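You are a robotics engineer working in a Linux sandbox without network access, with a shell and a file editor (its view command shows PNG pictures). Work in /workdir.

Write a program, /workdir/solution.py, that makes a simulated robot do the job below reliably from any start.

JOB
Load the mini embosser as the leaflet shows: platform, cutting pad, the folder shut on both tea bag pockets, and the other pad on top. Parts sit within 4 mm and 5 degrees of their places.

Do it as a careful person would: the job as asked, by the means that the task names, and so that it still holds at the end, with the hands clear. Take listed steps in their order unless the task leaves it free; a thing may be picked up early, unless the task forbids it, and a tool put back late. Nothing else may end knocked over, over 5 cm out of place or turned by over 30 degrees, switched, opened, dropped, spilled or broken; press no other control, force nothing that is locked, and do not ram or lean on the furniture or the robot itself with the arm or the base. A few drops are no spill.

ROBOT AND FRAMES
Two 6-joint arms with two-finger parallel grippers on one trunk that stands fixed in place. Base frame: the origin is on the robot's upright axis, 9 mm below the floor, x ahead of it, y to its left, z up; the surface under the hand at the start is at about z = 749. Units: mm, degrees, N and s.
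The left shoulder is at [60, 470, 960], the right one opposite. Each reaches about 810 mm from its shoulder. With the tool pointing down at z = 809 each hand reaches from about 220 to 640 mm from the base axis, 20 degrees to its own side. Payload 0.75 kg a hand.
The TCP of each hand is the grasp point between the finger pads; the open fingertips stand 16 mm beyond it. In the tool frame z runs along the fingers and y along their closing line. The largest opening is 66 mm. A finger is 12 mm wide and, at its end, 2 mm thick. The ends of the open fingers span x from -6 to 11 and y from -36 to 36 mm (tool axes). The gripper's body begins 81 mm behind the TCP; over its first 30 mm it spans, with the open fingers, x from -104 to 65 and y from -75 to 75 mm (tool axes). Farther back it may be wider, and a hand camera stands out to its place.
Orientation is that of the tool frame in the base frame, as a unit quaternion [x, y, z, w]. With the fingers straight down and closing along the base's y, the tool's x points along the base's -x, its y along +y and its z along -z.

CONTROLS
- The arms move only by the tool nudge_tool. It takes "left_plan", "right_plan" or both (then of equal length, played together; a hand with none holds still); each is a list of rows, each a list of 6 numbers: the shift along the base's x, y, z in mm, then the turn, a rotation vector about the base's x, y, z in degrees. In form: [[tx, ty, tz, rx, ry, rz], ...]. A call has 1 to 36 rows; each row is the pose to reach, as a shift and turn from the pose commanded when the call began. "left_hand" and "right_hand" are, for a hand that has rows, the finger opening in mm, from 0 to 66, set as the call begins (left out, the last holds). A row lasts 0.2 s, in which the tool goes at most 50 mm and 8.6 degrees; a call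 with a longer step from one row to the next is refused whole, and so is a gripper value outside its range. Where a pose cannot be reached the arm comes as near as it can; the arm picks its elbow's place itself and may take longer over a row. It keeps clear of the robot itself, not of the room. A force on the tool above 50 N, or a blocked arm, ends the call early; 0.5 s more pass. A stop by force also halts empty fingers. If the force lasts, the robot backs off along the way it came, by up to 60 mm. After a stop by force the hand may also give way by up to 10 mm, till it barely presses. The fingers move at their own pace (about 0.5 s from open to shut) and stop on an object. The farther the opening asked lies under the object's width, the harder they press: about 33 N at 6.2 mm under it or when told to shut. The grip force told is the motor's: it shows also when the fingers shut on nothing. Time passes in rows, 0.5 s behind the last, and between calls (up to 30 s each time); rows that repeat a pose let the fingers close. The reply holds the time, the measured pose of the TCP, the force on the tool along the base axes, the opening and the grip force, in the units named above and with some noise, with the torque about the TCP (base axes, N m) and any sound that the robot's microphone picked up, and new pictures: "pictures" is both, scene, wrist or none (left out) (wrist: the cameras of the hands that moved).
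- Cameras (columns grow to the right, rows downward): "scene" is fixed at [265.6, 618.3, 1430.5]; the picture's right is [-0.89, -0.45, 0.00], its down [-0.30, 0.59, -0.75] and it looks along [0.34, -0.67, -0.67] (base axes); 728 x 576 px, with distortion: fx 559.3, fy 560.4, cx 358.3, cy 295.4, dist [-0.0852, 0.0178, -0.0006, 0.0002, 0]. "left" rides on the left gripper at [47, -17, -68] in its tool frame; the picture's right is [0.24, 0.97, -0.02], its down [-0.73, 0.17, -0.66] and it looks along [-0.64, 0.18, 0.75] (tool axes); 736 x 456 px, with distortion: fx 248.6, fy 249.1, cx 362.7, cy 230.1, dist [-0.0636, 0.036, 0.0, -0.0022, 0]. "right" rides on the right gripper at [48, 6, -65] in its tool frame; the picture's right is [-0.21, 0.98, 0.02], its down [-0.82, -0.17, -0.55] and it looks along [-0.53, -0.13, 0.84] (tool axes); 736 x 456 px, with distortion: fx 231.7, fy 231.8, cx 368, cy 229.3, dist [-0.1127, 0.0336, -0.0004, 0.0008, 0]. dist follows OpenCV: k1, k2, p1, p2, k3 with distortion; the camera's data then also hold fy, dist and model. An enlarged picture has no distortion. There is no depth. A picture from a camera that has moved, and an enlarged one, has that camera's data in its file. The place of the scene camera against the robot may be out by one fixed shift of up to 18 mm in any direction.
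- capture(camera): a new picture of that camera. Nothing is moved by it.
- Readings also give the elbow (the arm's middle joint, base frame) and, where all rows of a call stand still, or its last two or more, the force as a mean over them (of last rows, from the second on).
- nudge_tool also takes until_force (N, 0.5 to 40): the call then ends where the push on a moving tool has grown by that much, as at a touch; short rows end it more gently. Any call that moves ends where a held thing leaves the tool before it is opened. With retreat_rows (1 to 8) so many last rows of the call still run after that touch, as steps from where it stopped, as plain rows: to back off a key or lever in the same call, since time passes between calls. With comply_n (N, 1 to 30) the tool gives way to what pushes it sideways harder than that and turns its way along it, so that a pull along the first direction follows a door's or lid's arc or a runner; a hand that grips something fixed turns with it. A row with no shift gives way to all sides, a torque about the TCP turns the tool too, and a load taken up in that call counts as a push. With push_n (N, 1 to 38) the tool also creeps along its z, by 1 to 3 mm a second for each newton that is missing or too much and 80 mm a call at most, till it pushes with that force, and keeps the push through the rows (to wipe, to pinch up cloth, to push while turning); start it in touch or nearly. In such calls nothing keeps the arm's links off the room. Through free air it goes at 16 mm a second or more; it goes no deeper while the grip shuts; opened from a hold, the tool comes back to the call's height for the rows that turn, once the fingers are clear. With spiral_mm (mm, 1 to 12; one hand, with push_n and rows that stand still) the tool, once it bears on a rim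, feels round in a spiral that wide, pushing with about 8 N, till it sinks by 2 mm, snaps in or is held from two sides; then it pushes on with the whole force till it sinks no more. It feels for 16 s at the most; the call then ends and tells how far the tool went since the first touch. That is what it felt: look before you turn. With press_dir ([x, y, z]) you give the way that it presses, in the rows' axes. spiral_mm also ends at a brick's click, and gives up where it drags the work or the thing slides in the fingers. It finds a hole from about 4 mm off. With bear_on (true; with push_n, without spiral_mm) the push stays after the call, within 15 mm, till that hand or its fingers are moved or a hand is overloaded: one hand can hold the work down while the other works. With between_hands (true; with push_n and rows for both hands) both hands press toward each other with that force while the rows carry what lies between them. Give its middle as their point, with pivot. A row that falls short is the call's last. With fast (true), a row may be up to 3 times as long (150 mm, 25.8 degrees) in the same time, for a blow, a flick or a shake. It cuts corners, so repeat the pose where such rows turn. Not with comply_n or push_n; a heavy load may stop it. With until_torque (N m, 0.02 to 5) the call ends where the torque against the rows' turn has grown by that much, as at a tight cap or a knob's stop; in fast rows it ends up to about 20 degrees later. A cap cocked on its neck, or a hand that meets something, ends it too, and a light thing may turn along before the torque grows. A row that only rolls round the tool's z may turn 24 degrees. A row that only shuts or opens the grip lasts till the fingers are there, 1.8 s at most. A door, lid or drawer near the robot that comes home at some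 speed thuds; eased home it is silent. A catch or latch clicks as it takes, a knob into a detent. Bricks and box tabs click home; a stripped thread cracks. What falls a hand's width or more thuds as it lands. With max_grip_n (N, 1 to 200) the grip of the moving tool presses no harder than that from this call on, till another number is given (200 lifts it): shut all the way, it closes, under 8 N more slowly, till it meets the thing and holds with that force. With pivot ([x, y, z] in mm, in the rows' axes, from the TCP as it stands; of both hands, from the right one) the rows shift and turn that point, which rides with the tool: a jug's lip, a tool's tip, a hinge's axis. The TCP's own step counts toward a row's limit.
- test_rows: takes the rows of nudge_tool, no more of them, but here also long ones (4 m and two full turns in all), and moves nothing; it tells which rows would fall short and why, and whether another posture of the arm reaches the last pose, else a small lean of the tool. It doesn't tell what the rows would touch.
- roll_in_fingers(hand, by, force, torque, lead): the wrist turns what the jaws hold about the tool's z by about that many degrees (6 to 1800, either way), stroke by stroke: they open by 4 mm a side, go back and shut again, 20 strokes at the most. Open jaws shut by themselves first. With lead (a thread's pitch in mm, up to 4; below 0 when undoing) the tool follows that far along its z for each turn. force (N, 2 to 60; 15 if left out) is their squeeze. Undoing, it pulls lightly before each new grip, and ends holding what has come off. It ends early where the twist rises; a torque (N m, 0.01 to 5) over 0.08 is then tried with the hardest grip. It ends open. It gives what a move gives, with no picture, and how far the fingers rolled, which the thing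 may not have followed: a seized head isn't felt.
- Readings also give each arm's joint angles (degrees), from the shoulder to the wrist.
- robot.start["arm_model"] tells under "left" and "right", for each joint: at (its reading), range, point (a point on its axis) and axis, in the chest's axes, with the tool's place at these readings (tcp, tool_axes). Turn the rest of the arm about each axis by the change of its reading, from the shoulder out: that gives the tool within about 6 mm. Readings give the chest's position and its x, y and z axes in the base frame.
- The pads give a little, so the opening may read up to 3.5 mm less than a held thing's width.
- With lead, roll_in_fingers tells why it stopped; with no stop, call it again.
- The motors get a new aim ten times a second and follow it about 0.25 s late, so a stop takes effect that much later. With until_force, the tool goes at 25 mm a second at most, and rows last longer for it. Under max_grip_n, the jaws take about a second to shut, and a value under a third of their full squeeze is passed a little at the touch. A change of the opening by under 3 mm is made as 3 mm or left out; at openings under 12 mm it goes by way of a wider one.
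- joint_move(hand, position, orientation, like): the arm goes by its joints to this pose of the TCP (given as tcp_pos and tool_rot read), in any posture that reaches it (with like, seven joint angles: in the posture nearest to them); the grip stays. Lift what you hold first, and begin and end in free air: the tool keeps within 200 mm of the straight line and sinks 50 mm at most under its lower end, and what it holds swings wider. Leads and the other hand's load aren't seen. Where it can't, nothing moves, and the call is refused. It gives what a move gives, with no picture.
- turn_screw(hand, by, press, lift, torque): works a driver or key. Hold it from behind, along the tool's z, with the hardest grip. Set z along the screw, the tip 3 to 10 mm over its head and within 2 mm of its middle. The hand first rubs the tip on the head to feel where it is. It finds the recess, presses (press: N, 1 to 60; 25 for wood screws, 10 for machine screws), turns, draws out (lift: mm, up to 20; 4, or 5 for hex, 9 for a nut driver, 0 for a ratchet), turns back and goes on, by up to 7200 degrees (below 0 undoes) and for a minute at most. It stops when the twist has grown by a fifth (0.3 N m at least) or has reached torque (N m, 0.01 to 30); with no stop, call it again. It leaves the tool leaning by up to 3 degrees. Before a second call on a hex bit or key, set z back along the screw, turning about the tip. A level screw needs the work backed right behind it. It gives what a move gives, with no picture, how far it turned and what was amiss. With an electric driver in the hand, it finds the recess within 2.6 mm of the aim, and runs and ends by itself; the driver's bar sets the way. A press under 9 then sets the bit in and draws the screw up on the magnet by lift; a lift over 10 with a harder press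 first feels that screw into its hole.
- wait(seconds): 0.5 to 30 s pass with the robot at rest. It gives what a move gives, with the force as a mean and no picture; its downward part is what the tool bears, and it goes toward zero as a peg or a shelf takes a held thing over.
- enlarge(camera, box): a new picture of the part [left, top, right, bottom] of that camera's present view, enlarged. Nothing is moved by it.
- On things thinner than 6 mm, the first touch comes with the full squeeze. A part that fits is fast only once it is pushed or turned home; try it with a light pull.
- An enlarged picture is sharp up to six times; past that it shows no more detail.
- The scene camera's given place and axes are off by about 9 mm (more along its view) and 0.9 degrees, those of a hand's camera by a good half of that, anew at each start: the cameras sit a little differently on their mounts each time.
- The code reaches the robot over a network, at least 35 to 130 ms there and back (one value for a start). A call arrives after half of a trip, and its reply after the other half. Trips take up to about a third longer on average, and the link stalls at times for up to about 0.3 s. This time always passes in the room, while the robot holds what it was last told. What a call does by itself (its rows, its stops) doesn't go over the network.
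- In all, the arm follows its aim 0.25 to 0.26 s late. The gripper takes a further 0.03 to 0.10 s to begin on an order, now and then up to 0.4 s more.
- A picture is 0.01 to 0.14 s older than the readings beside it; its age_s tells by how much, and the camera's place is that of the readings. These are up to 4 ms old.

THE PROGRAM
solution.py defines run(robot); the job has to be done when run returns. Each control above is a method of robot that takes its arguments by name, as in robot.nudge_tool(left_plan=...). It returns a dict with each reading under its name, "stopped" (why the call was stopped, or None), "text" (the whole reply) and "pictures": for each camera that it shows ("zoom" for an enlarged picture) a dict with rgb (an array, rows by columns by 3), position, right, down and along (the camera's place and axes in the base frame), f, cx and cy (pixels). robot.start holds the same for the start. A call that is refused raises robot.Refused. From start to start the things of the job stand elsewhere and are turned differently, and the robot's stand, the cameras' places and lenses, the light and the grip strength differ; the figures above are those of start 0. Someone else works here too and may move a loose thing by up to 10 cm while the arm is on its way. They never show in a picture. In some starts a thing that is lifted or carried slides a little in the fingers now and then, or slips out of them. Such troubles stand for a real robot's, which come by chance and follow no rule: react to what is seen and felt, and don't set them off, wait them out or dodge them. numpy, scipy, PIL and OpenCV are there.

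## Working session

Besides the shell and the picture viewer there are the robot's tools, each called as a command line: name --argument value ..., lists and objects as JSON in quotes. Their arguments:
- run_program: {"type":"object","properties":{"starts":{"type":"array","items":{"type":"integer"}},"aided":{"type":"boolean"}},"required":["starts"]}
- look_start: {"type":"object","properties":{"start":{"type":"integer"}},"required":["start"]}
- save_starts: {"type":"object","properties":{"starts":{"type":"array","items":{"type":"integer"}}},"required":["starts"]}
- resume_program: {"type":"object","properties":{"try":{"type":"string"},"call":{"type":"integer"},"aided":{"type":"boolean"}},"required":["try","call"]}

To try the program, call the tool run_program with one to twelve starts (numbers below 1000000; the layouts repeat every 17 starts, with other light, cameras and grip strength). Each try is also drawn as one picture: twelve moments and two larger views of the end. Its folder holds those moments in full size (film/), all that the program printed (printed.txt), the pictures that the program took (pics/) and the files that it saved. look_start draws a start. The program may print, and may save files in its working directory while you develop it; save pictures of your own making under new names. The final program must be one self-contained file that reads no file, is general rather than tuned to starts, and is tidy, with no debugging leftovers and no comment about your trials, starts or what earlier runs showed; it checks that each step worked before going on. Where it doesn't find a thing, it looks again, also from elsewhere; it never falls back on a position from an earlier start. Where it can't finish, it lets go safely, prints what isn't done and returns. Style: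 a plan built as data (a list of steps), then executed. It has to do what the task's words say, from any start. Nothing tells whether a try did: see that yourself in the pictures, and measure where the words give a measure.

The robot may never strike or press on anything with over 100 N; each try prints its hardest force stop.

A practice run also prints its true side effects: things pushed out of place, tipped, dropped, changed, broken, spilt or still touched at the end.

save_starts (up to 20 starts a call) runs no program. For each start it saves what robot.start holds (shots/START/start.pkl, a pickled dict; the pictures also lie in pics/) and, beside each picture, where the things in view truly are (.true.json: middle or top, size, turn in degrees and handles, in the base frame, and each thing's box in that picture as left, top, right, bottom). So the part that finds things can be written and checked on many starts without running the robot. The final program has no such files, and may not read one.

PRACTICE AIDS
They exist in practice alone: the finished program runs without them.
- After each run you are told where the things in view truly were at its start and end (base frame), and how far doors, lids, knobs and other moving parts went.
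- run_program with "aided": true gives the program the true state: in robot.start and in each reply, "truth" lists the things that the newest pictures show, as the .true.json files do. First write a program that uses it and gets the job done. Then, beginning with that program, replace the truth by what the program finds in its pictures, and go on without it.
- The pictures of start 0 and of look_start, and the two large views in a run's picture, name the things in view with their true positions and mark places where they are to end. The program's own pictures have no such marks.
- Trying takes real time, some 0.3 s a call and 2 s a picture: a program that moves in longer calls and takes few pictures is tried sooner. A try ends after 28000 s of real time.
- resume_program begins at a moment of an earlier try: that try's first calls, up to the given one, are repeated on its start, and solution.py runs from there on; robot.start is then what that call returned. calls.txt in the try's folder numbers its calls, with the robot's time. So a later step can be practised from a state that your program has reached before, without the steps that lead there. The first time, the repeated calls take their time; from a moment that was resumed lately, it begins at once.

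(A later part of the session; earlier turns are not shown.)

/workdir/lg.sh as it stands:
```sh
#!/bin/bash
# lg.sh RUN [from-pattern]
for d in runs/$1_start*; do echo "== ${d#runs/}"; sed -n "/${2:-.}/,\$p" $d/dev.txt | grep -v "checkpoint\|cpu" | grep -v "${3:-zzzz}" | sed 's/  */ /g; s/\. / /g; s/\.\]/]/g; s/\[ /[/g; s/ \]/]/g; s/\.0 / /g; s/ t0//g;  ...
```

run_program --starts '[100,101,102,103,104,105,106,107,108,109,110,112]' --aided true

```text
start 100: the program ran to its end; ended at 1375 s after 567 calls; force stops 3, the hardest at 64 N; side effects: none; picture: runs/072_start100/film.png
truly, at the start (base frame, mm): mini platform middle [622.0, -311.0, 757.0], turned -168.0 degrees; mini cutting pad middle [475.0, -256.0, 762.0], turned -90.0 degrees; mini embossing folder middle [347.0, 195.0, 763.0], turned 106.0 degrees; small tea bag pocket middle [358.0, 37.0, 761.0], turned -84.0 degrees; small tea bag pocket middle [356.0, -52.0, 759.0], turned -75.0 degrees; mini cutting pad middle [372.0, -258.0, 762.0], turned -88.0 degrees; mini folder flap middle [293.0, 179.0, 763.0], turned to 180.0 degrees (shut 0.0, open 180.0); grey project board middle [469.0, -36.0, 750.0], turned -89.0 degrees; mini crank middle [522.0, 56.0, 816.0], turned to -0.0 degrees (shut 0.0, open 360.0); mini embosser middle [543.0, 27.0, 799.0], turned -89.0 degrees
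truly, at the end (base frame, mm): mini platform middle [544.0, -51.0, 787.0], turned -90.0 degrees; mini cutting pad middle [544.0, -46.0, 795.0], turned -89.0 degrees; mini embossing folder middle [543.0, -50.0, 798.0], turned -92.0 degrees; small tea bag pocket middle [546.0, -18.0, 800.0], turned -91.0 degrees; small tea bag pocket middle [547.0, -81.0, 799.0], turned -86.0 degrees; mini cutting pad middle [389.0, -208.0, 758.0], turned -89.0 degrees; mini folder flap middle [543.0, -50.0, 801.0], turned to -0.0 degrees (shut 0.0, open 180.0); grey project board middle [469.0, -36.0, 750.0], turned -89.0 degrees; mini crank middle [522.0, 57.0, 816.0], turned to -0.7 degrees (shut 0.0, open 360.0); mini embosser middle [543.0, 28.0, 799.0], turned -89.0 degrees; leaflet middle [773.0, -14.0, 871.0], turned -80.0 degrees
truly, parts that move: mini folder flap turns from 0 (shut) to 180 (open) degrees: 180 at the start, -0 to 180 on the way, -0 at the end; mini crank turns from 0 (shut) to 360 (open) degrees: -0 at the start, -0.7 to -0 on the way, -0.7 at the end; mini roller turns from 0 (shut) to 360 (open) degrees: -0 at the start, -0.7 to -0 on the way, -0.7 at the end

start 101: the program ran to its end; ended at 650 s after 271 calls; force stops 0; side effects: none; picture: runs/072_start101/film.png
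truly, at the start (base frame, mm): mini platform middle [385.0, -124.0, 761.0], turned 94.0 degrees; mini cutting pad middle [414.0, -296.0, 765.0], turned -91.0 degrees; mini embossing folder middle [298.0, 160.0, 767.0], turned -93.0 degrees; small tea bag pocket middle [301.0, -1.0, 764.0], turned -85.0 degrees; small tea bag pocket middle [301.0, -116.0, 764.0], turned -93.0 degrees; mini cutting pad middle [311.0, -296.0, 765.0], turned -89.0 degrees; mini crank middle [464.0, 16.0, 820.0], turned to -0.0 degrees (shut 0.0, open 360.0); mini folder flap middle [355.0, 157.0, 767.0], turned to 180.0 degrees (shut 0.0, open 180.0); mini embosser middle [486.0, -13.0, 803.0], turned -90.0 degrees; mini roller middle [486.0, 9.0, 773.0], turned to -0.0 degrees (shut 0.0, open 360.0); grey project board middle [411.0, -76.0, 754.0], turned -90.0 degrees; leaflet middle [701.0, -3.0, 874.0], turned -87.0 degrees
truly, at the end (base frame, mm): mini platform middle [485.0, -91.0, 791.0], turned -90.0 degrees; mini cutting pad middle [485.0, -92.0, 799.0], turned -90.0 degrees; mini embossing folder middle [487.0, -88.0, 801.0], turned -90.0 degrees; small tea bag pocket middle [485.0, -120.0, 803.0], turned -87.0 degrees; small tea bag pocket middle [484.0, -59.0, 803.0], turned -91.0 degrees; mini cutting pad middle [485.0, -92.0, 808.0], turned -90.0 degrees; mini folder flap middle [487.0, -88.0, 805.0], turned to -0.0 degrees (shut 0.0, open 180.0); grey project board middle [411.0, -76.0, 754.0], turned -90.0 degrees; mini crank middle [464.0, 16.0, 820.0], turned to -0.2 degrees (shut 0.0, open 360.0); mini embosser middle [486.0, -13.0, 803.0], turned -90.0 degrees; mini roller middle [486.0, 9.0, 773.0], turned to -0.2 degrees (shut 0.0, open 360.0); leaflet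 middle [701.0, -3.0, 874.0], turned -87.0 degrees
truly, parts that move: mini crank turns from 0 (shut) to 360 (open) degrees: -0 at the start, -0.2 to -0 on the way, -0.2 at the end; mini folder flap turns from 0 (shut) to 180 (open) degrees: 180 at the start, -0 to 180 on the way, -0 at the end; mini roller turns from 0 (shut) to 360 (open) degrees: -0 at the start, -0.2 to -0 on the way, -0.2 at the end

start 102: the program ran to its end; ended at 603 s after 211 calls; force stops 0; side effects: none; picture: runs/072_start102/film.png
truly, at the start (base frame, mm): mini platform middle [603.0, -328.0, 768.0], turned 96.0 degrees; mini cutting pad middle [505.0, -263.0, 772.0], turned -89.0 degrees; mini embossing folder middle [374.0, 188.0, 774.0], turned 93.0 degrees; small tea bag pocket middle [384.0, 29.0, 771.0], turned -83.0 degrees; small tea bag pocket middle [387.0, -86.0, 771.0], turned -91.0 degrees; mini cutting pad middle [402.0, -266.0, 772.0], turned -88.0 degrees; mini folder flap middle [317.0, 185.0, 774.0], turned to 180.0 degrees (shut 0.0, open 180.0); mini crank middle [548.0, 50.0, 827.0], turned to -0.0 degrees (shut 0.0, open 360.0); mini embosser middle [570.0, 21.0, 810.0], turned -88.0 degrees; mini roller middle [569.0, 44.0, 780.0], turned to -0.0 degrees (shut 0.0, open 360.0); grey project board middle [496.0, -43.0, 761.0], turned -88.0 degrees
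truly, at the end (base frame, mm): mini platform middle [573.0, -65.0, 798.0], turned -88.0 degrees; mini cutting pad middle [573.0, -64.0, 806.0], turned -88.0 degrees; mini embossing folder middle [395.0, 153.0, 774.0], turned 99.0 degrees; small tea bag pocket middle [385.0, 45.0, 770.0], turned -96.0 degrees; small tea bag pocket middle [388.0, -92.0, 771.0], turned -91.0 degrees; mini cutting pad middle [405.0, -275.0, 772.0], turned -87.0 degrees; mini folder flap middle [395.0, 153.0, 777.0], turned to -0.0 degrees (shut 0.0, open 180.0); grey project board middle [497.0, -52.0, 761.0], turned -88.0 degrees; mini crank middle [548.0, 42.0, 827.0], turned to -0.2 degrees (shut 0.0, open 360.0); mini embosser middle [570.0, 14.0, 810.0], turned -88.0 degrees
truly, parts that move: mini folder flap turns from 0 (shut) to 180 (open) degrees: 180 at the start, -0 to 180 on the way, -0 at the end; mini crank turns from 0 (shut) to 360 (open) degrees: -0 at the start, -0.2 to -0 on the way, -0.2 at the end; mini roller turns from 0 (shut) to 360 (open) degrees: -0 at the start, -0.2 to -0 on the way, -0.2 at the end

start 103: the program ran to its end; ended at 543 s after 222 calls; force stops 0; side effects: none; picture: runs/072_start103/film.png
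truly, at the start (base frame, mm): mini platform middle [488.0, -397.0, 752.0], turned -93.0 degrees; mini cutting pad middle [387.0, -361.0, 757.0], turned -94.0 degrees; mini embossing folder middle [292.0, 102.0, 758.0], turned -89.0 degrees; small tea bag pocket middle [291.0, -60.0, 756.0], turned -88.0 degrees; small tea bag pocket middle [284.0, -175.0, 756.0], turned -96.0 degrees; mini cutting pad middle [284.0, -355.0, 757.0], turned -92.0 degrees; mini crank middle [455.0, -53.0, 811.0], turned to -0.0 degrees (shut 0.0, open 360.0); mini folder flap middle [349.0, 103.0, 758.0], turned to 180.0 degrees (shut 0.0, open 180.0); mini embosser middle [475.0, -83.0, 794.0], turned -93.0 degrees; mini roller middle [476.0, -61.0, 764.0], turned to -0.0 degrees (shut 0.0, open 360.0); grey project board middle [396.0, -141.0, 745.0], turned -93.0 degrees; leaflet middle [700.0, -87.0, 866.0], turned -103.0 degrees
truly, at the end (base frame, mm): mini platform middle [470.0, -161.0, 782.0], turned -93.0 degrees; mini cutting pad middle [467.0, -158.0, 790.0], turned -93.0 degrees; mini embossing folder middle [469.0, -159.0, 793.0], turned -92.0 degrees; small tea bag pocket middle [467.0, -190.0, 794.0], turned -92.0 degrees; small tea bag pocket middle [473.0, -130.0, 794.0], turned -96.0 degrees; mini cutting pad middle [470.0, -161.0, 799.0], turned -93.0 degrees; mini folder flap middle [469.0, -159.0, 796.0], turned to -0.0 degrees (shut 0.0, open 180.0); grey project board middle [396.0, -141.0, 745.0], turned -93.0 degrees; mini crank middle [455.0, -53.0, 811.0], turned to -0.2 degrees (shut 0.0, open 360.0); mini embosser middle [475.0, -83.0, 794.0], turned -93.0 degrees; mini roller middle [476.0, -61.0, 764.0], turned to -0.2 degrees (shut 0.0, open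 360.0)
truly, parts that move: mini crank turns from 0 (shut) to 360 (open) degrees: -0 at the start, -0.2 to -0 on the way, -0.2 at the end; mini folder flap turns from 0 (shut) to 180 (open) degrees: 180 at the start, -0 to 180 on the way, -0 at the end; mini roller turns from 0 (shut) to 360 (open) degrees: -0 at the start, -0.2 to -0 on the way, -0.2 at the end

start 104: the program ran to its end; ended at 827 s after 362 calls; force stops 0; side effects: none; picture: runs/072_start104/film.png
truly, at the start (base frame, mm): mini platform middle [612.0, -231.0, 758.0], turned 86.0 degrees; mini cutting pad middle [499.0, -276.0, 763.0], turned -84.0 degrees; mini embossing folder middle [332.0, 167.0, 764.0], turned 94.0 degrees; small tea bag pocket middle [353.0, 5.0, 762.0], turned -78.0 degrees; small tea bag pocket middle [366.0, -110.0, 762.0], turned -86.0 degrees; mini cutting pad middle [397.0, -287.0, 763.0], turned -82.0 degrees; mini folder flap middle [275.0, 163.0, 764.0], turned to 180.0 degrees (shut 0.0, open 180.0); mini crank middle [514.0, 40.0, 818.0], turned to -0.0 degrees (shut 0.0, open 360.0); mini embosser middle [538.0, 13.0, 800.0], turned -83.0 degrees; grey project board middle [471.0, -57.0, 751.0], turned -83.0 degrees
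truly, at the end (base frame, mm): mini platform middle [548.0, -63.0, 788.0], turned -83.0 degrees; mini cutting pad middle [550.0, -58.0, 796.0], turned -84.0 degrees; mini embossing folder middle [547.0, -61.0, 799.0], turned -84.0 degrees; small tea bag pocket middle [544.0, -33.0, 801.0], turned -84.0 degrees; small tea bag pocket middle [550.0, -94.0, 801.0], turned -82.0 degrees; mini cutting pad middle [548.0, -64.0, 805.0], turned -83.0 degrees; mini folder flap middle [547.0, -61.0, 803.0], turned to -0.0 degrees (shut 0.0, open 180.0); grey project board middle [471.0, -57.0, 751.0], turned -83.0 degrees; mini crank middle [514.0, 40.0, 818.0], turned to -0.3 degrees (shut 0.0, open 360.0); mini embosser middle [538.0, 13.0, 800.0], turned -83.0 degrees; mini roller middle [536.0, 36.0, 771.0], turned to -0.3 degrees (shut 0.0, open 360.0); leaflet middle [745.0, -4.0, 872.0], turned -81.0 degrees
truly, parts that move: mini folder flap turns from 0 (shut) to 180 (open) degrees: 180 at the start, -0 to 180 on the way, -0 at the end; mini crank turns from 0 (shut) to 360 (open) degrees: -0 at the start, -0.3 to -0 on the way, -0.3 at the end; mini roller turns from 0 (shut) to 360 (open) degrees: -0 at the start, -0.3 to -0 on the way, -0.3 at the end

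start 105: the program ran to its end; ended at 201 s after 42 calls; force stops 0; side effects: none; picture: runs/072_start105/film.png
truly, at the start (base frame, mm): mini platform middle [569.0, -313.0, 755.0], turned 99.0 degrees; mini cutting pad middle [479.0, -320.0, 760.0], turned -88.0 degrees; mini embossing folder middle [339.0, 125.0, 761.0], turned 92.0 degrees; small tea bag pocket middle [349.0, -32.0, 759.0], turned -82.0 degrees; small tea bag pocket middle [356.0, -147.0, 759.0], turned -90.0 degrees; mini cutting pad middle [376.0, -326.0, 760.0], turned -86.0 degrees; mini folder flap middle [282.0, 123.0, 761.0], turned to 180.0 degrees (shut 0.0, open 180.0); mini crank middle [512.0, -6.0, 814.0], turned to -0.0 degrees (shut 0.0, open 360.0); mini embosser middle [535.0, -34.0, 797.0], turned -87.0 degrees; mini roller middle [533.0, -12.0, 767.0], turned to -0.0 degrees (shut 0.0, open 360.0); grey project board middle [463.0, -101.0, 748.0], turned -87.0 degrees
truly, at the end (base frame, mm): mini platform middle [569.0, -313.0, 755.0], turned 99.0 degrees; mini cutting pad middle [479.0, -320.0, 760.0], turned -88.0 degrees; mini embossing folder middle [339.0, 125.0, 761.0], turned 92.0 degrees; small tea bag pocket middle [349.0, -32.0, 759.0], turned -82.0 degrees; small tea bag pocket middle [356.0, -147.0, 759.0], turned -90.0 degrees; mini cutting pad middle [376.0, -326.0, 760.0], turned -86.0 degrees; mini folder flap middle [282.0, 123.0, 761.0], turned to 180.0 degrees (shut 0.0, open 180.0); grey project board middle [463.0, -101.0, 748.0], turned -87.0 degrees; mini crank middle [512.0, -6.0, 814.0], turned to -0.0 degrees (shut 0.0, open 360.0); mini roller middle [533.0, -12.0, 767.0], turned to -0.0 degrees (shut 0.0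, open 360.0); mini embosser middle [535.0, -34.0, 797.0], turned -87.0 degrees
truly, parts that move: mini folder flap turns from 0 (shut) to 180 (open) degrees: 180 at the start, 180 to 180 on the way, 180 at the end; mini crank turns from 0 (shut) to 360 (open) degrees: -0 at the start, -0 to -0 on the way, -0 at the end; mini roller turns from 0 (shut) to 360 (open) degrees: -0 at the start, -0 to -0 on the way, -0 at the end

start 106: the program ran to its end; ended at 688 s after 266 calls; force stops 0; side effects: none; picture: runs/072_start106/film.png
truly, at the start (base frame, mm): mini platform middle [594.0, -383.0, 761.0], turned -80.0 degrees; mini cutting pad middle [470.0, -317.0, 766.0], turned -90.0 degrees; mini embossing folder middle [346.0, 137.0, 767.0], turned 103.0 degrees; small tea bag pocket middle [352.0, -24.0, 765.0], turned -84.0 degrees; small tea bag pocket middle [354.0, -139.0, 765.0], turned -92.0 degrees; mini cutting pad middle [367.0, -319.0, 766.0], turned -88.0 degrees; mini folder flap middle [291.0, 124.0, 767.0], turned to 180.0 degrees (shut 0.0, open 180.0); mini crank middle [515.0, -4.0, 820.0], turned to -0.0 degrees (shut 0.0, open 360.0); mini embosser middle [537.0, -33.0, 803.0], turned -89.0 degrees; mini roller middle [536.0, -10.0, 773.0], turned to -0.0 degrees (shut 0.0, open 360.0); grey project board middle [463.0, -97.0, 754.0], turned -89.0 degrees
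truly, at the end (base frame, mm): mini platform middle [538.0, -111.0, 791.0], turned -88.0 degrees; mini cutting pad middle [538.0, -110.0, 808.0], turned -89.0 degrees; mini embossing folder middle [535.0, -110.0, 802.0], turned -89.0 degrees; small tea bag pocket middle [538.0, -77.0, 803.0], turned -87.0 degrees; small tea bag pocket middle [540.0, -140.0, 803.0], turned -91.0 degrees; mini cutting pad middle [538.0, -110.0, 799.0], turned -89.0 degrees; mini folder flap middle [535.0, -110.0, 805.0], turned to -0.0 degrees (shut 0.0, open 180.0); grey project board middle [463.0, -97.0, 754.0], turned -89.0 degrees; mini crank middle [515.0, -4.0, 820.0], turned to -0.3 degrees (shut 0.0, open 360.0); mini embosser middle [537.0, -33.0, 803.0], turned -89.0 degrees; leaflet middle [769.0, -90.0, 875.0], turned -96.0 degrees
truly, parts that move: mini folder flap turns from 0 (shut) to 180 (open) degrees: 180 at the start, -0 to 180 on the way, -0 at the end; mini crank turns from 0 (shut) to 360 (open) degrees: -0 at the start, -0.3 to -0 on the way, -0.3 at the end; mini roller turns from 0 (shut) to 360 (open) degrees: -0 at the start, -0.3 to -0 on the way, -0.3 at the end

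start 107: the program ran to its end; ended at 509 s after 216 calls; force stops 0; side effects: none; picture: runs/072_start107/film.png
truly, at the start (base frame, mm): mini platform middle [443.0, -326.0, 750.0], turned -95.0 degrees; mini cutting pad middle [364.0, -317.0, 754.0], turned -93.0 degrees; mini embossing folder middle [259.0, 142.0, 756.0], turned -92.0 degrees; small tea bag pocket middle [260.0, -19.0, 753.0], turned -87.0 degrees; small tea bag pocket middle [256.0, -133.0, 753.0], turned -95.0 degrees; mini cutting pad middle [261.0, -314.0, 754.0], turned -91.0 degrees; mini crank middle [425.0, -7.0, 809.0], turned to -0.0 degrees (shut 0.0, open 360.0); mini folder flap middle [316.0, 140.0, 756.0], turned to 180.0 degrees (shut 0.0, open 180.0); mini embosser middle [445.0, -37.0, 792.0], turned -92.0 degrees; mini roller middle [445.0, -14.0, 762.0], turned to -0.0 degrees (shut 0.0, open 360.0); grey project board middle [368.0, -97.0, 743.0], turned -92.0 degrees; leaflet middle [664.0, -144.0, 863.0], turned -90.0 degrees
truly, at the end (base frame, mm): mini platform middle [442.0, -116.0, 780.0], turned -92.0 degrees; mini cutting pad middle [442.0, -114.0, 788.0], turned -92.0 degrees; mini embossing folder middle [441.0, -113.0, 790.0], turned -92.0 degrees; small tea bag pocket middle [442.0, -82.0, 792.0], turned -91.0 degrees; small tea bag pocket middle [440.0, -147.0, 792.0], turned -92.0 degrees; mini cutting pad middle [443.0, -113.0, 797.0], turned -92.0 degrees; mini folder flap middle [441.0, -113.0, 794.0], turned to -0.0 degrees (shut 0.0, open 180.0); grey project board middle [368.0, -97.0, 743.0], turned -92.0 degrees; mini crank middle [425.0, -7.0, 809.0], turned to -0.2 degrees (shut 0.0, open 360.0); mini embosser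 middle [445.0, -37.0, 792.0], turned -92.0 degrees; mini roller middle [445.0, -14.0, 762.0], turned to -0.2 degrees (shut 0.0, open 360.0); leaflet middle [664.0, -144.0, 863.0], turned -90.0 degrees
truly, parts that move: mini crank turns from 0 (shut) to 360 (open) degrees: -0 at the start, -0.2 to -0 on the way, -0.2 at the end; mini folder flap turns from 0 (shut) to 180 (open) degrees: 180 at the start, -0 to 180 on the way, -0 at the end; mini roller turns from 0 (shut) to 360 (open) degrees: -0 at the start, -0.2 to -0 on the way, -0.2 at the end

start 108: the program ran to its end; ended at 508 s after 177 calls; force stops 0; side effects: none; picture: runs/072_start108/film.png
truly, at the start (base frame, mm): mini platform middle [502.0, -410.0, 758.0], turned 81.0 degrees; mini cutting pad middle [417.0, -393.0, 763.0], turned -97.0 degrees; mini embossing folder middle [351.0, 73.0, 764.0], turned 84.0 degrees; small tea bag pocket middle [336.0, -88.0, 762.0], turned -91.0 degrees; small tea bag pocket middle [324.0, -202.0, 762.0], turned -99.0 degrees; mini cutting pad middle [315.0, -382.0, 763.0], turned -95.0 degrees; mini folder flap middle [295.0, 78.0, 764.0], turned to 180.0 degrees (shut 0.0, open 180.0); mini crank middle [501.0, -88.0, 817.0], turned to -0.0 degrees (shut 0.0, open 360.0); grey project board middle [437.0, -174.0, 751.0], turned -96.0 degrees; mini embosser middle [518.0, -120.0, 800.0], turned -96.0 degrees; mini roller middle [521.0, -97.0, 770.0], turned to -0.0 degrees (shut 0.0, open 360.0)
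truly, at the end (base frame, mm): mini platform middle [511.0, -197.0, 788.0], turned -96.0 degrees; mini cutting pad middle [510.0, -198.0, 796.0], turned -96.0 degrees; mini embossing folder middle [366.0, 72.0, 764.0], turned 85.0 degrees; small tea bag pocket middle [340.0, -87.0, 762.0], turned -89.0 degrees; small tea bag pocket middle [323.0, -184.0, 762.0], turned -87.0 degrees; mini cutting pad middle [315.0, -382.0, 763.0], turned -95.0 degrees; mini folder flap middle [310.0, 77.0, 764.0], turned to 180.0 degrees (shut 0.0, open 180.0); grey project board middle [437.0, -174.0, 751.0], turned -96.0 degrees; mini crank middle [501.0, -88.0, 817.0], turned to -0.1 degrees (shut 0.0, open 360.0); mini embosser middle [518.0, -120.0, 800.0], turned -96.0 degrees; mini roller middle [521.0, -97.0, 770.0], turned to -0.1 degrees (shut 0.0, open 360.0)
truly, parts that move: mini folder flap turns from 0 (shut) to 180 (open) degrees: 180 at the start, 180 to 180 on the way, 180 at the end; mini crank turns from 0 (shut) to 360 (open) degrees: -0 at the start, -0.1 to -0 on the way, -0.1 at the end; mini roller turns from 0 (shut) to 360 (open) degrees: -0 at the start, -0.1 to -0 on the way, -0.1 at the end

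start 109: the program ran to its end; ended at 182 s after 39 calls; force stops 0; side effects: none; picture: runs/072_start109/film.png
truly, at the start (base frame, mm): mini platform middle [566.0, -318.0, 758.0], turned 80.0 degrees; mini cutting pad middle [480.0, -308.0, 763.0], turned -93.0 degrees; mini embossing folder middle [379.0, 147.0, 765.0], turned 91.0 degrees; small tea bag pocket middle [378.0, -9.0, 762.0], turned -87.0 degrees; small tea bag pocket middle [374.0, -124.0, 762.0], turned -95.0 degrees; mini cutting pad middle [377.0, -304.0, 763.0], turned -91.0 degrees; mini folder flap middle [322.0, 147.0, 765.0], turned to 180.0 degrees (shut 0.0, open 180.0); mini crank middle [543.0, 2.0, 818.0], turned to -0.0 degrees (shut 0.0, open 360.0); mini embosser middle [563.0, -28.0, 800.0], turned -92.0 degrees; mini roller middle [563.0, -6.0, 771.0], turned to -0.0 degrees (shut 0.0, open 360.0); grey project board middle [485.0, -88.0, 751.0], turned -92.0 degrees
truly, at the end (base frame, mm): mini platform middle [566.0, -318.0, 758.0], turned 80.0 degrees; mini cutting pad middle [480.0, -308.0, 763.0], turned -93.0 degrees; mini embossing folder middle [379.0, 147.0, 765.0], turned 91.0 degrees; small tea bag pocket middle [378.0, -9.0, 762.0], turned -87.0 degrees; small tea bag pocket middle [374.0, -124.0, 762.0], turned -95.0 degrees; mini cutting pad middle [377.0, -304.0, 763.0], turned -91.0 degrees; mini folder flap middle [322.0, 147.0, 765.0], turned to 180.0 degrees (shut 0.0, open 180.0); grey project board middle [485.0, -88.0, 751.0], turned -92.0 degrees; mini crank middle [543.0, 2.0, 818.0], turned to -0.0 degrees (shut 0.0, open 360.0); mini roller middle [563.0, -6.0, 771.0], turned to -0.0 degrees (shut 0.0, open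 360.0); mini embosser middle [563.0, -28.0, 800.0], turned -92.0 degrees
truly, parts that move: mini folder flap turns from 0 (shut) to 180 (open) degrees: 180 at the start, 180 to 180 on the way, 180 at the end; mini crank turns from 0 (shut) to 360 (open) degrees: -0 at the start, -0 to -0 on the way, -0 at the end; mini roller turns from 0 (shut) to 360 (open) degrees: -0 at the start, -0 to -0 on the way, -0 at the end

start 110: the program ran to its end; ended at 571 s after 256 calls; force stops 0; side effects: none; picture: runs/072_start110/film.png
truly, at the start (base frame, mm): mini platform middle [656.0, -372.0, 762.0], turned -68.0 degrees; mini cutting pad middle [506.0, -302.0, 767.0], turned -89.0 degrees; mini embossing folder middle [368.0, 149.0, 769.0], turned -102.0 degrees; small tea bag pocket middle [383.0, -11.0, 766.0], turned -83.0 degrees; small tea bag pocket middle [387.0, -126.0, 766.0], turned -91.0 degrees; mini cutting pad middle [403.0, -306.0, 767.0], turned -87.0 degrees; mini folder flap middle [424.0, 137.0, 769.0], turned to 180.0 degrees (shut 0.0, open 180.0); mini crank middle [546.0, 11.0, 822.0], turned to -0.0 degrees (shut 0.0, open 360.0); grey project board middle [495.0, -82.0, 756.0], turned -88.0 degrees; mini embosser middle [568.0, -18.0, 805.0], turned -88.0 degrees; mini roller middle [567.0, 5.0, 775.0], turned to -0.0 degrees (shut 0.0, open 360.0)
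truly, at the end (base frame, mm): mini platform middle [570.0, -94.0, 792.0], turned -88.0 degrees; mini cutting pad middle [570.0, -95.0, 801.0], turned -88.0 degrees; mini embossing folder middle [571.0, -94.0, 803.0], turned -86.0 degrees; small tea bag pocket middle [571.0, -126.0, 805.0], turned -86.0 degrees; small tea bag pocket middle [568.0, -65.0, 805.0], turned -94.0 degrees; mini cutting pad middle [571.0, -95.0, 809.0], turned -88.0 degrees; mini folder flap middle [571.0, -94.0, 807.0], turned to -0.0 degrees (shut 0.0, open 180.0); grey project board middle [495.0, -82.0, 756.0], turned -88.0 degrees; mini crank middle [546.0, 11.0, 822.0], turned to -0.3 degrees (shut 0.0, open 360.0); mini embosser middle [568.0, -18.0, 805.0], turned -88.0 degrees; mini roller middle [567.0, 5.0, 775.0], turned to -0.3 degrees (shut 0.0, open 360.0); leaflet middle [809.0, -63.0, 876.0], turned -84.0 degrees
truly, parts that move: mini folder flap turns from 0 (shut) to 180 (open) degrees: 180 at the start, -0 to 180 on the way, -0 at the end; mini crank turns from 0 (shut) to 360 (open) degrees: -0 at the start, -0.3 to -0 on the way, -0.3 at the end; mini roller turns from 0 (shut) to 360 (open) degrees: -0 at the start, -0.3 to -0 on the way, -0.3 at the end

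start 112: the program ran to its end; ended at 251 s after 110 calls; force stops 0; side effects: none; picture: runs/072_start112/film.png
truly, at the start (base frame, mm): mini platform middle [619.0, -229.0, 758.0], turned 84.0 degrees; mini cutting pad middle [526.0, -232.0, 763.0], turned -86.0 degrees; mini embossing folder middle [374.0, 211.0, 765.0], turned 86.0 degrees; small tea bag pocket middle [389.0, 53.0, 762.0], turned -80.0 degrees; small tea bag pocket middle [398.0, -62.0, 762.0], turned -88.0 degrees; mini cutting pad middle [423.0, -241.0, 763.0], turned -84.0 degrees; grey project board middle [505.0, -13.0, 751.0], turned -85.0 degrees; mini folder flap middle [317.0, 215.0, 765.0], turned to 180.0 degrees (shut 0.0, open 180.0); mini crank middle [551.0, 83.0, 818.0], turned to -0.0 degrees (shut 0.0, open 360.0); mini embosser middle [574.0, 55.0, 800.0], turned -85.0 degrees; mini roller middle [572.0, 78.0, 771.0], turned to -0.0 degrees (shut 0.0, open 360.0)
truly, at the end (base frame, mm): mini platform middle [580.0, -22.0, 791.0], turned -86.0 degrees; mini cutting pad middle [513.0, -232.0, 763.0], turned -100.0 degrees; mini embossing folder middle [390.0, 214.0, 765.0], turned 86.0 degrees; small tea bag pocket middle [388.0, 83.0, 759.0], turned -101.0 degrees; small tea bag pocket middle [398.0, -62.0, 762.0], turned -88.0 degrees; mini cutting pad middle [423.0, -241.0, 763.0], turned -84.0 degrees; mini folder flap middle [334.0, 218.0, 765.0], turned to 180.0 degrees (shut 0.0, open 180.0); grey project board middle [505.0, -13.0, 751.0], turned -85.0 degrees; mini embosser middle [561.0, 108.0, 800.0], turned -90.0 degrees; leaflet middle [787.0, 131.0, 872.0], turned -89.0 degrees
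truly, parts that move: mini folder flap turns from 0 (shut) to 180 (open) degrees: 180 at the start, 180 to 180 on the way, 180 at the end; mini crank turns from 0 (shut) to 360 (open) degrees: -0 at the start, -0.1 to -0 on the way, -0.1 at the end; mini roller turns from 0 (shut) to 360 (open) degrees: -0 at the start, -0.1 to -0 on the way, -0.1 at the end
```

```bash
cd /workdir && ls src bak && wc -l src/*.py && cat lq.sh && ./lq.sh 072 | cut -c1-220 | head -150
```

```text
bak:
src043
src053
src055
src058
src060
src064

src:
a2_const.py
a_head.py
b_geom.py
c_view.py
d2_edges.py
d_grid.py
e_kin.py
f_calib.py
g_arm.py
h_parts.py
i_bench.py
j_carry.py
k_folder.py
l_plan.py
    34 src/a2_const.py
    18 src/a_head.py
   100 src/b_geom.py
    85 src/c_view.py
    67 src/d2_edges.py
   196 src/d_grid.py
    54 src/e_kin.py
   111 src/f_calib.py
   272 src/g_arm.py
   320 src/h_parts.py
   190 src/i_bench.py
   275 src/j_carry.py
   178 src/k_folder.py
   169 src/l_plan.py
  2069 total
#!/bin/bash
# very compact log
./lg.sh $1 "${2:-.}" "pinch \|hand \[\|took\|scooped\|measured \[\|heard: thud\|CHECK [a-z]* None" | sed 's/CHECK //; s/ T\[[^]]* 7[6-9]\] t/ f/; s/stopped in row [0-9]* //; s/; the commanded.*//; s/ [45][0-9]\.[0-9]\]/]/; s/ [345][0-9]\]/]/g; s/PRINT [^:]*: /P /' | cut -c1-90 | tr '\n' '|' | sed 's/==/\n==/g'; echo

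== 072_start100|[25] slid [-232.7 -119 15.2] -164.9 [-11] T[-237 -103 13] -165 |[36] slid [-236.7 -104.4 14.8] -164.5 [-8 20] T[-243 -85 13] -165 |[53] slid|[65] slid|[75] slid|[77] P the platform lies where it cannot be
== 072_start101|[60] platform [14.6 75] -0.3 T[14 75] 0 |[84] pad [16 74.5] 0 T[16 74] 0 |[126] folder [15.4 74.1] 0 T[14 74] 0 f 90.3 |[154] pocket [-14 71.1] -1 T[-15 71] -1 f 90.3 |[174] pocket [47.1 73.3] 3.5 T[46 73
== 072_start102|[25] slid [-235.1 -116.9 14.2] -178.2 [-4] T[-238 -102 13] -178 |[34] slid [-237.5 -105.2 14.1] -177.6 [-2 22] T[-238 -83 13] -177 |[81] platform [16.4 76.7] -0.5 T[18 75] 0 |[101] pad [15 75.5] 0 T[16 76
== 072_start103|[42] platform [15.2 75.8] 0.2 T[16 76] 0 |[64] pad [14 75.5] 0 T[15 75] 0 |[99] folder [15 75.2] 0 T[16 74] 0 f 92.9 |[122] pocket [-13.9 76.7] -3.8 T[-13 77] -4 f 92.9 |[143] pocket [46.9 72.8] 0.3 T[47 
== 072_start104|[27] slid [-240.6 -112.3 12.4] 176.8 t4 [0 29] T[-237 -89 13] 177 |[78] platform [15.3 74.3] 0.1 T[16 75] 0 |[88] !! (right hand): the held thing left the tool|[88] P the right arm did not get there: (rig
== 072_start105|[41] P the folder made safe from tipping; the platform on the embosser's bed; a pad on the|
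== 072_start106|[27] slid [-235.7 -113 14.5] -168.5 [-7 29] T[-241 -96 13] -168 |[54] platform [15.7 74.6] 0.4 T[15 75] 0 |[77] pad [14.5 75.5] 0 T[14 76] 0 |[121] folder [15 75.5] 0.4 T[15 74] 0 f 94.1 |[142] pocket [-1
== 072_start107|[43] platform [16.3 75.3] 0.3 T[16 75] 0 |[63] pad [15 75] 0 T[14 74] 0 |[104] folder [16.7 75.2] 0.4 T[16 75] 0 f 91.7 |[126] pocket [-13.5 74.1] 1.6 T[-14 74] 2 f 91.7 |[151] pocket [49.8 74.5] 1 T[49 7
== 072_start108|[31] slid [-236.6 -112.1 14.5] -179.5 [-2 29] T[-237 -96 13] -179 |[75] platform [15.4 76.1] 0.2 T[15 76] 0 |[87] !! (right hand): the held thing left the tool|[87] P the right arm did not get there: (rig
== 072_start109|[38] P the folder made safe from tipping; the platform on the embosser's bed; a pad on the|
== 072_start110|[26] slid [-235.8 -118.2 15.2] -13.7 [-8 0] T[-241 -119 13] -14 |[84] platform [14.7 74.5] 0.3 T[16 75] 0 |[107] pad [16 75.5] 0 T[17 75] 0 |[147] folder [14.2 76.4] 0 T[15 76] 0 f 90.8 |[166] pocket [-15
== 072_start112|[28] slid [-233.9 -112.7 14.4] 170.9 [-4 29] T[-236 -95 14] 171 |[73] !! (right hand): the held thing left the tool|[73] P the right arm did not get there: (right hand): the held thing left the tool;|[109
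```

```bash
cd /workdir && cat src/j_carry.py
```

```text
# ---------------------------------------------------------------- laying a part that is held by its edges

class Grip(NamedTuple):
    """How the right hand takes a part by its long edges and lets it go again."""
    along: float        # from the part's middle toward the wrist
    depth: float        # of the fingers' heels under its top
    leans: tuple
    before: float       # the openings to come with, to hold with and to let go with
    shut: float
    after: float
    force: float        # the least squeeze that shows it held
    sag: float          # of its ends, when it hangs in the fingers
    drop: float         # how high it is let go at the least
    rolls: tuple        # how far it may be tipped toward the robot then
    throw: tuple        # how far it glides on, along and across, and turns as it falls flat
    askew: tuple = (0, -4, 4)       # how far the hand may be tipped against it when taking it
    aside: tuple = (0,)     # and how far off its middle, so that the closing jaws push it over


GRIPS = {PLATFORM: Grip(7, 7.5, (42, 30, 15), WIDE_OPEN, 50, WIDE_OPEN, 10, 4, 1, (0, 4, 8, 12), (-.4, -.3, 0),
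                        (0, 4, -4, 8, -8)),
         PAD: Grip(4, 11, (42, 30), WIDE_OPEN, 57.2, WIDE_OPEN, .8, 10, 5, (0, 4, 8, 12, 16), (-.9, -.2, 0)),
         POCKET: Grip(2, 6, (35, 42, 27, 20, 10), 54, 42.2, 47, 0, 0, 3, (30, 34), (0, 2.7, -.3), (0, 6, -6), (0, 4, 8))}
CLEARANCE = 2.5     # of the fingers' heels over what lies under a part as it is let go
PRESS = 3.0         # how far under a surface the fingers aim to rest on it
BACK_OFF = pose((0, 0, -23))
SQUASH = 4.5        # the most that the jaws read under the width of a part that they hold


def grasp(grip, lean):
    """The tip's pose in the part's frame."""
    return tip_pose((grip.along * lean / grip.leans[0], 0, -grip.depth), 0, lean) @ inv(pose(HEEL))


def tipped(kind, frame, roll):
    """A part's pose tipped up about its near edge."""
    return frame @ pose((0, -kind.width / 2, 0), rot((roll, 0, 0))) @ pose((0, kind.width / 2, 0))


def overlap(kind, frame, other_kind, other, margin):
    points = carry(inv(other) @ frame, lattice(kind.length / 2, kind.width / 2, 2))[..., :2]
    return bool((np.abs(points) < (other_kind.length / 2 + margin, other_kind.width / 2 + margin)).all(-1).any())


def way_to_stack(kind, lying, end):
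    """A part's poses from the board: lifted, level beside the embosser, and over its end."""
    grip = GRIPS[kind]
    aside = (165, 0) if lying[0, 3] > 150 and lying[1, 3] > 20 else (25, -105)
    height = grip.drop + grip.sag + 8
    return shifted(lying, z=20 + grip.sag), shifted(levelled(end), *aside, height), shifted(end, 8, z=height)


def choose_way(bench, kind, lying, place):
    """The grasp, the tip's pose for it and where the part is let go.

    If no grasp serves at both ends, that is a free spot on the board where it can be taken anew.
    None if it cannot be taken at all.
    """
    arm, grip = bench.right, GRIPS[kind]

    def fits(tip, rise):
        return bench.fits(arm, tip) and arm.posture(shifted(tip, z=rise)) is not None

    def is_free(spot):
        others = [(other, frame) for other, frames in bench.loose.items() for frame in frames
                  if other is not kind or norm(between(frame, lying)[:2]) > 30]
        return not any(overlap(kind, spot, other, frame, 10) for other, frame in others + bench.stands if frame is not spot)

    short = place @ inv(flat(*grip.throw[:2], 0, grip.throw[2]))
    direct = [(lean, tipped(kind, short, roll)) for roll, lean in product(grip.rolls, grip.leans)]
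    spots = [frame for other, frame in bench.stands if other is kind]
    spots += [flat(u, v, kind.thickness) for u, v in ((255, 80), (55, -25), (-120, -55), (135, -70), (255, 120))]
    by_a_spot = [(lean, spot) for spot in spots if is_free(spot) for lean in (0, -12)]
    for askew, aside, (lean, end) in (way for ends in (direct, by_a_spot) for way in product(grip.askew, grip.aside, ends)):
        held = grasp(grip, lean)
        first = lying @ pose(held[:3, 3] + (0, aside, 0), rot((askew, 0, 0)) @ held[:3, :3])
        if bench.grazes_embosser(first, grip.before):
            continue
        if (lean <= 0 or abs(yaw_of(lying)) < 100) and fits(first, 35) and fits(end @ held, grip.drop + 10):
            if lean <= 0 or arm.can_pass(first, *(stop @ held for stop in way_to_stack(kind, lying, end))):
                return held, first, end
    return None


def seen_again(views, kind, frame):
    """A part's pose bettered by these views, the last of which has to show it still there."""
    loose = 3 * (tilt_of(frame) > 4)
    by_all, agreement = fit_part(views, kind, frame, (1.5, 1.5, 2.5, loose, loose, 1.5, 1), (12, 7, 4, 3))
    for guess in (by_all, frame) if agreement > .6 else (frame,):
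        now, score = fit_part(views[-1:], kind, guess, (3, 3, .7, 0, 0, 3, 1), edges=2)
        if score > .5 and guess is by_all and norm(between(guess, now)) < 1.5:
            return by_all
    if score < .5:
        raise Trouble(f"the {kind.name} is no longer where it was")
    del views[:-1]
    return now


def holds(arm, kind):
    return kind.width - SQUASH < arm.opening < kind.width + 2 and abs(arm.squeeze) >= GRIPS[kind].force


def check_grip(arm, kind):
    if not holds(arm, kind):
        raise Trouble(f"the fingers do not hold the {kind.name}")


def take(bench, kind, lying, views, held, first):
    """Grips a part, looking at it again on the way down; gives the grasp as it came out, the last view and the part in it."""
    arm, grip = bench.right, GRIPS[kind]
    aim = inv(lying) @ first
    opening = min(grip.before + 2 * abs(aim[1, 3]), WIDE_OPEN)
    bench.travel(arm, shifted(first, z=35), grip=opening)
    for height in (grip.depth + 16, grip.depth + 5):
        arm.move(shifted(lying @ aim, z=height), step=10)
        if height < grip.depth + 10:
            arm.settle(shifted(lying @ aim, z=height), (2, 1, 2))
        view = arm.look()
        if views:
            views.append(view)
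            lying = seen_again(views, kind, lying)
    goal = lying @ aim
    floor = bench.floor_under(kind, lying, goal)
    goal = shifted(goal, z=max(0, floor - carry(goal, HEEL)[2]))
    arm.move(goal, step=5)
    for overrun in (1.2, 1.2, 3, 3, 3):
        arm.settle(goal, (2, 1, .7), tries=4)
        arm.jaws(grip.shut)
        if holds(arm, kind) and arm.opening > grip.shut - overrun:
            break
        arm.jaws(opening)
    if arm.opening < grip.shut - .7:
        arm.jaws(arm.opening)       # else the jaws would open again by their least step
    check_grip(arm, kind)
    bench.holder = arm, shifted(arm.tip, z=grip.depth + 1), kind.width - SQUASH
    return shifted(held, *between(aim, inv(lying) @ arm.tip)[:3] * (1, 0, 1)), (view, lying)


def in_hand(arm, view, kind, held, seen):
    """The grasp as the view shows it, after any slide in the fingers."""
    check_grip(arm, kind)
    slid = slid_by(kind, *seen, view, view.tip @ inv(held)) if kind.opacity == 1 else 0.0
    if slid is None and kind is POCKET:
        raise Trouble("the pocket is not in the hand")
    return shifted(held, -(slid or 0.0))


def lay(bench, step, lying=None):
    """Brings a part to its place, from the board or from where it lies amiss on the stack."""
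    arm, kind, grip, views = bench.right, step.kind, GRIPS[step.kind], []
    if lying is None:
        lying, views = bench.find(arm, kind)
    for _ in range(3):
        way = choose_way(bench, kind, lying, step.place)
        if way is not None or not views:
            break
        drag_clear(bench, kind, lying)
        lying, views = bench.find(arm, kind)
    if way is None and views:
        raise Trouble(f"the {kind.name} lies where it cannot be taken")
    if way is None:
        return slide(bench, step, lying)
    (held, seen), end = take(bench, kind, lying, views, *way[:2]), way[2]
    onto_stack = bench.near_embosser(end)
    lifted, beside, over = way_to_stack(kind, arm.tip @ inv(held), end)
    if not views:
        arm.move(shifted(arm.tip, z=6 + grip.sag), step=6)
    elif onto_stack:
        for stop in (lifted, beside):
            held = in_hand(arm, arm.move(stop @ held, step=15, look=True), kind, held, seen)
        arm.move(over @ held, step=12)
    else:
        height = bench.highest(lying, end, kind.length / 2 + 20) + kind.thickness + grip.sag + 8
        held = in_hand(arm, arm.move(shifted(arm.tip, z=height - lying[2, 3]), step=15, look=True), kind, held, seen)
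        arm.swing(shifted(end @ held, z=height - end[2, 3]))
    depth = -carry(held, HEEL)[2]       # a tipped part glides down the near finger by that much
    goal = shifted(end @ held, v=(grip.depth - depth) * end[2, 1], z=max(grip.drop, CLEARANCE + depth - kind.thickness))
    arm.move(shifted(goal, z=7), step=10)
    arm.settle(shifted(goal, z=7), (2, .8, 2), tries=4)
    slid = between(held, in_hand(arm, arm.look(), kind, held, seen))
    goal = moved(goal, slid * (norm(slid) > 1))
    arm.move(goal, step=5)
    arm.settle(goal, tries=4, spare=1)
    arm.jaws(grip.after)
    bench.holder = None
    arm.draw_back(8, -tilt_of(end) / 2, 25)
    if not onto_stack:
        bench.loose[kind][0] = end
        lay(bench, step)


def push_round(bench, kind, lying, turn):
    """Turns a flat part by about that angle: the near finger slowly pushes one end of it away."""
    arm, along = bench.right, np.copysign(.42 * kind.length, turn)
    edge, depth, push = -kind.width / 2 - .8, -.7 * kind.thickness, min(np.radians(turn) * along * 1.65, 7)
    heels = ((edge - 4, 20), (edge - 4, depth), (edge + push, depth))
    ways = ([lying @ tip_pose((along, v, z), 0, lean, roll) @ inv(shifted(pose(HEEL), v=-15)) for v, z in heels]
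            for roll, lean in product((30, 38), (42, 30, 50)))
    above, beside, end = first_of(way for way in ways if arm.can_pass(*way))
    bench.travel(arm, above, grip=30, look=True)
    arm.move(beside, step=8)
    arm.settle(beside, (3, 1, .15 * kind.thickness + .2))
    arm.move(end, step=2)
    arm.draw_back(8, -15, 25)


def drag(bench, arm, lying, way):
    """Slides a flat part by that way with the fingertips resting on its middle."""
    yaws = (-75, -30, 0, 30, 55) if arm is bench.right else (180, 150, 210, 120)
    holds = (tip_pose(lying[:3, 3], yaw, lean) @ inv(pose(HEEL)) for yaw, lean in product(yaws, (30, 42)))
    hold = first_of(hold for hold in holds if all(bench.fits(arm, end) and not bench.grazes_embosser(end, 20)
                                                  for end in (hold, shifted(hold, *way), shifted(hold @ BACK_OFF, z=5))))
    bench.travel(arm, shifted(hold @ BACK_OFF, z=5), grip=12)
    arm.move(shifted(hold, z=4), step=8)
    arm.settle(shifted(hold, z=4), (3, 3, 1.2))
    above = arm.tip
    for deeper in (0, 1.5, 3):
        arm.press(shifted(hold, *between(hold, above)[:2], -PRESS - deeper))
        if arm.tip[2, 3] < hold[2, 3] + .6:
            break
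    goal = aim = shifted(arm.tip, *between(arm.tip, above)[:2] / 2 + way, -PRESS - deeper)
    for attempt in range(6):
        arm.press(aim)
        miss = between(arm.tip, goal)[:2]
        if norm(miss) < .6 + .15 * attempt:
            break
        aim = shifted(aim, *.6 * miss)
    arm.move(shifted(arm.tip, z=6), shifted(arm.tip @ BACK_OFF, z=5), step=6)


def slide(bench, step, lying):
    """Pushes a part round if it lies askew, and else drags it to its place."""
    way = between(lying, step.place)
    if abs(way[5]) > step.leeway[2]:
        push_round(bench, step.kind, lying, way[5])
    else:
        drag(bench, bench.right, lying, way[:2])


def drag_clear(bench, kind, lying):
    """Slides a part that cannot be taken away from the embosser, or else toward the hand's side of the board."""
    spot = lying[:2, 3]
    away = spot - (np.clip(spot[0], *BED_ENDS), BED_V)
    if norm(away) > 130 or spot[1] > BED_V:
        away = np.subtract((220, 60) if spot[1] > BED_V else (120, -50), spot)
    goal = shifted(levelled(lying, kind.thickness if tilt_of(lying) > 6 else None), *35 * unit(away))
    drag(bench, bench.right, lying, 35 * unit(away))
    bench.loose[kind][0] = goal


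def square_up(bench, step):
    """Lines the layers up between the jaws.

    Each finger first pushes slowly from its side, as a knock would make the pockets slide in the folder.
    """
    arm, edge, platform = bench.right, PLATFORM.width / 2 + .7, bench.bed @ PLATFORM_PLACE

    def way(along, least_roll, lean):
        depth = least_roll / 3 - 1.7
        heels = ((16, -1, -edge - 9, 25), (16, -1, -edge - 9, -1.5), (16, -1, -edge, -1.5),
                 *((least_roll, 1, v, depth) for v in (WIDE_OPEN - edge, edge, WIDE_OPEN / 2)))
        return [platform @ tip_pose((along, v, z), 0, lean, roll) @ inv(shifted(pose(HEEL), v=side * WIDE_OPEN / 2))
                for roll, side, v, z in heels]

    choice = first_of(choice for choice in product((0, 15, 30), (0, 4, 8), (42, 50)) if arm.can_pass(*way(*choice)))
    above, beside, *pushes, centred = way(*choice)
    bench.travel(arm, above, grip=WIDE_OPEN, look=True)
    arm.move(beside, step=8)
    arm.settle(beside, (3, 1, 1), tries=4)
    arm.move(*pushes, centred, step=3, turn=2.5)
    arm.settle(centred, (3, .7, 1))
    arm.jaws(PLATFORM.width + .2 + choice[1] / 4)       # jaws that are rolled would pinch the stack
    arm.jaws(WIDE_OPEN)
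    arm.draw_back(8, -choice[1] / 2, 30)
```

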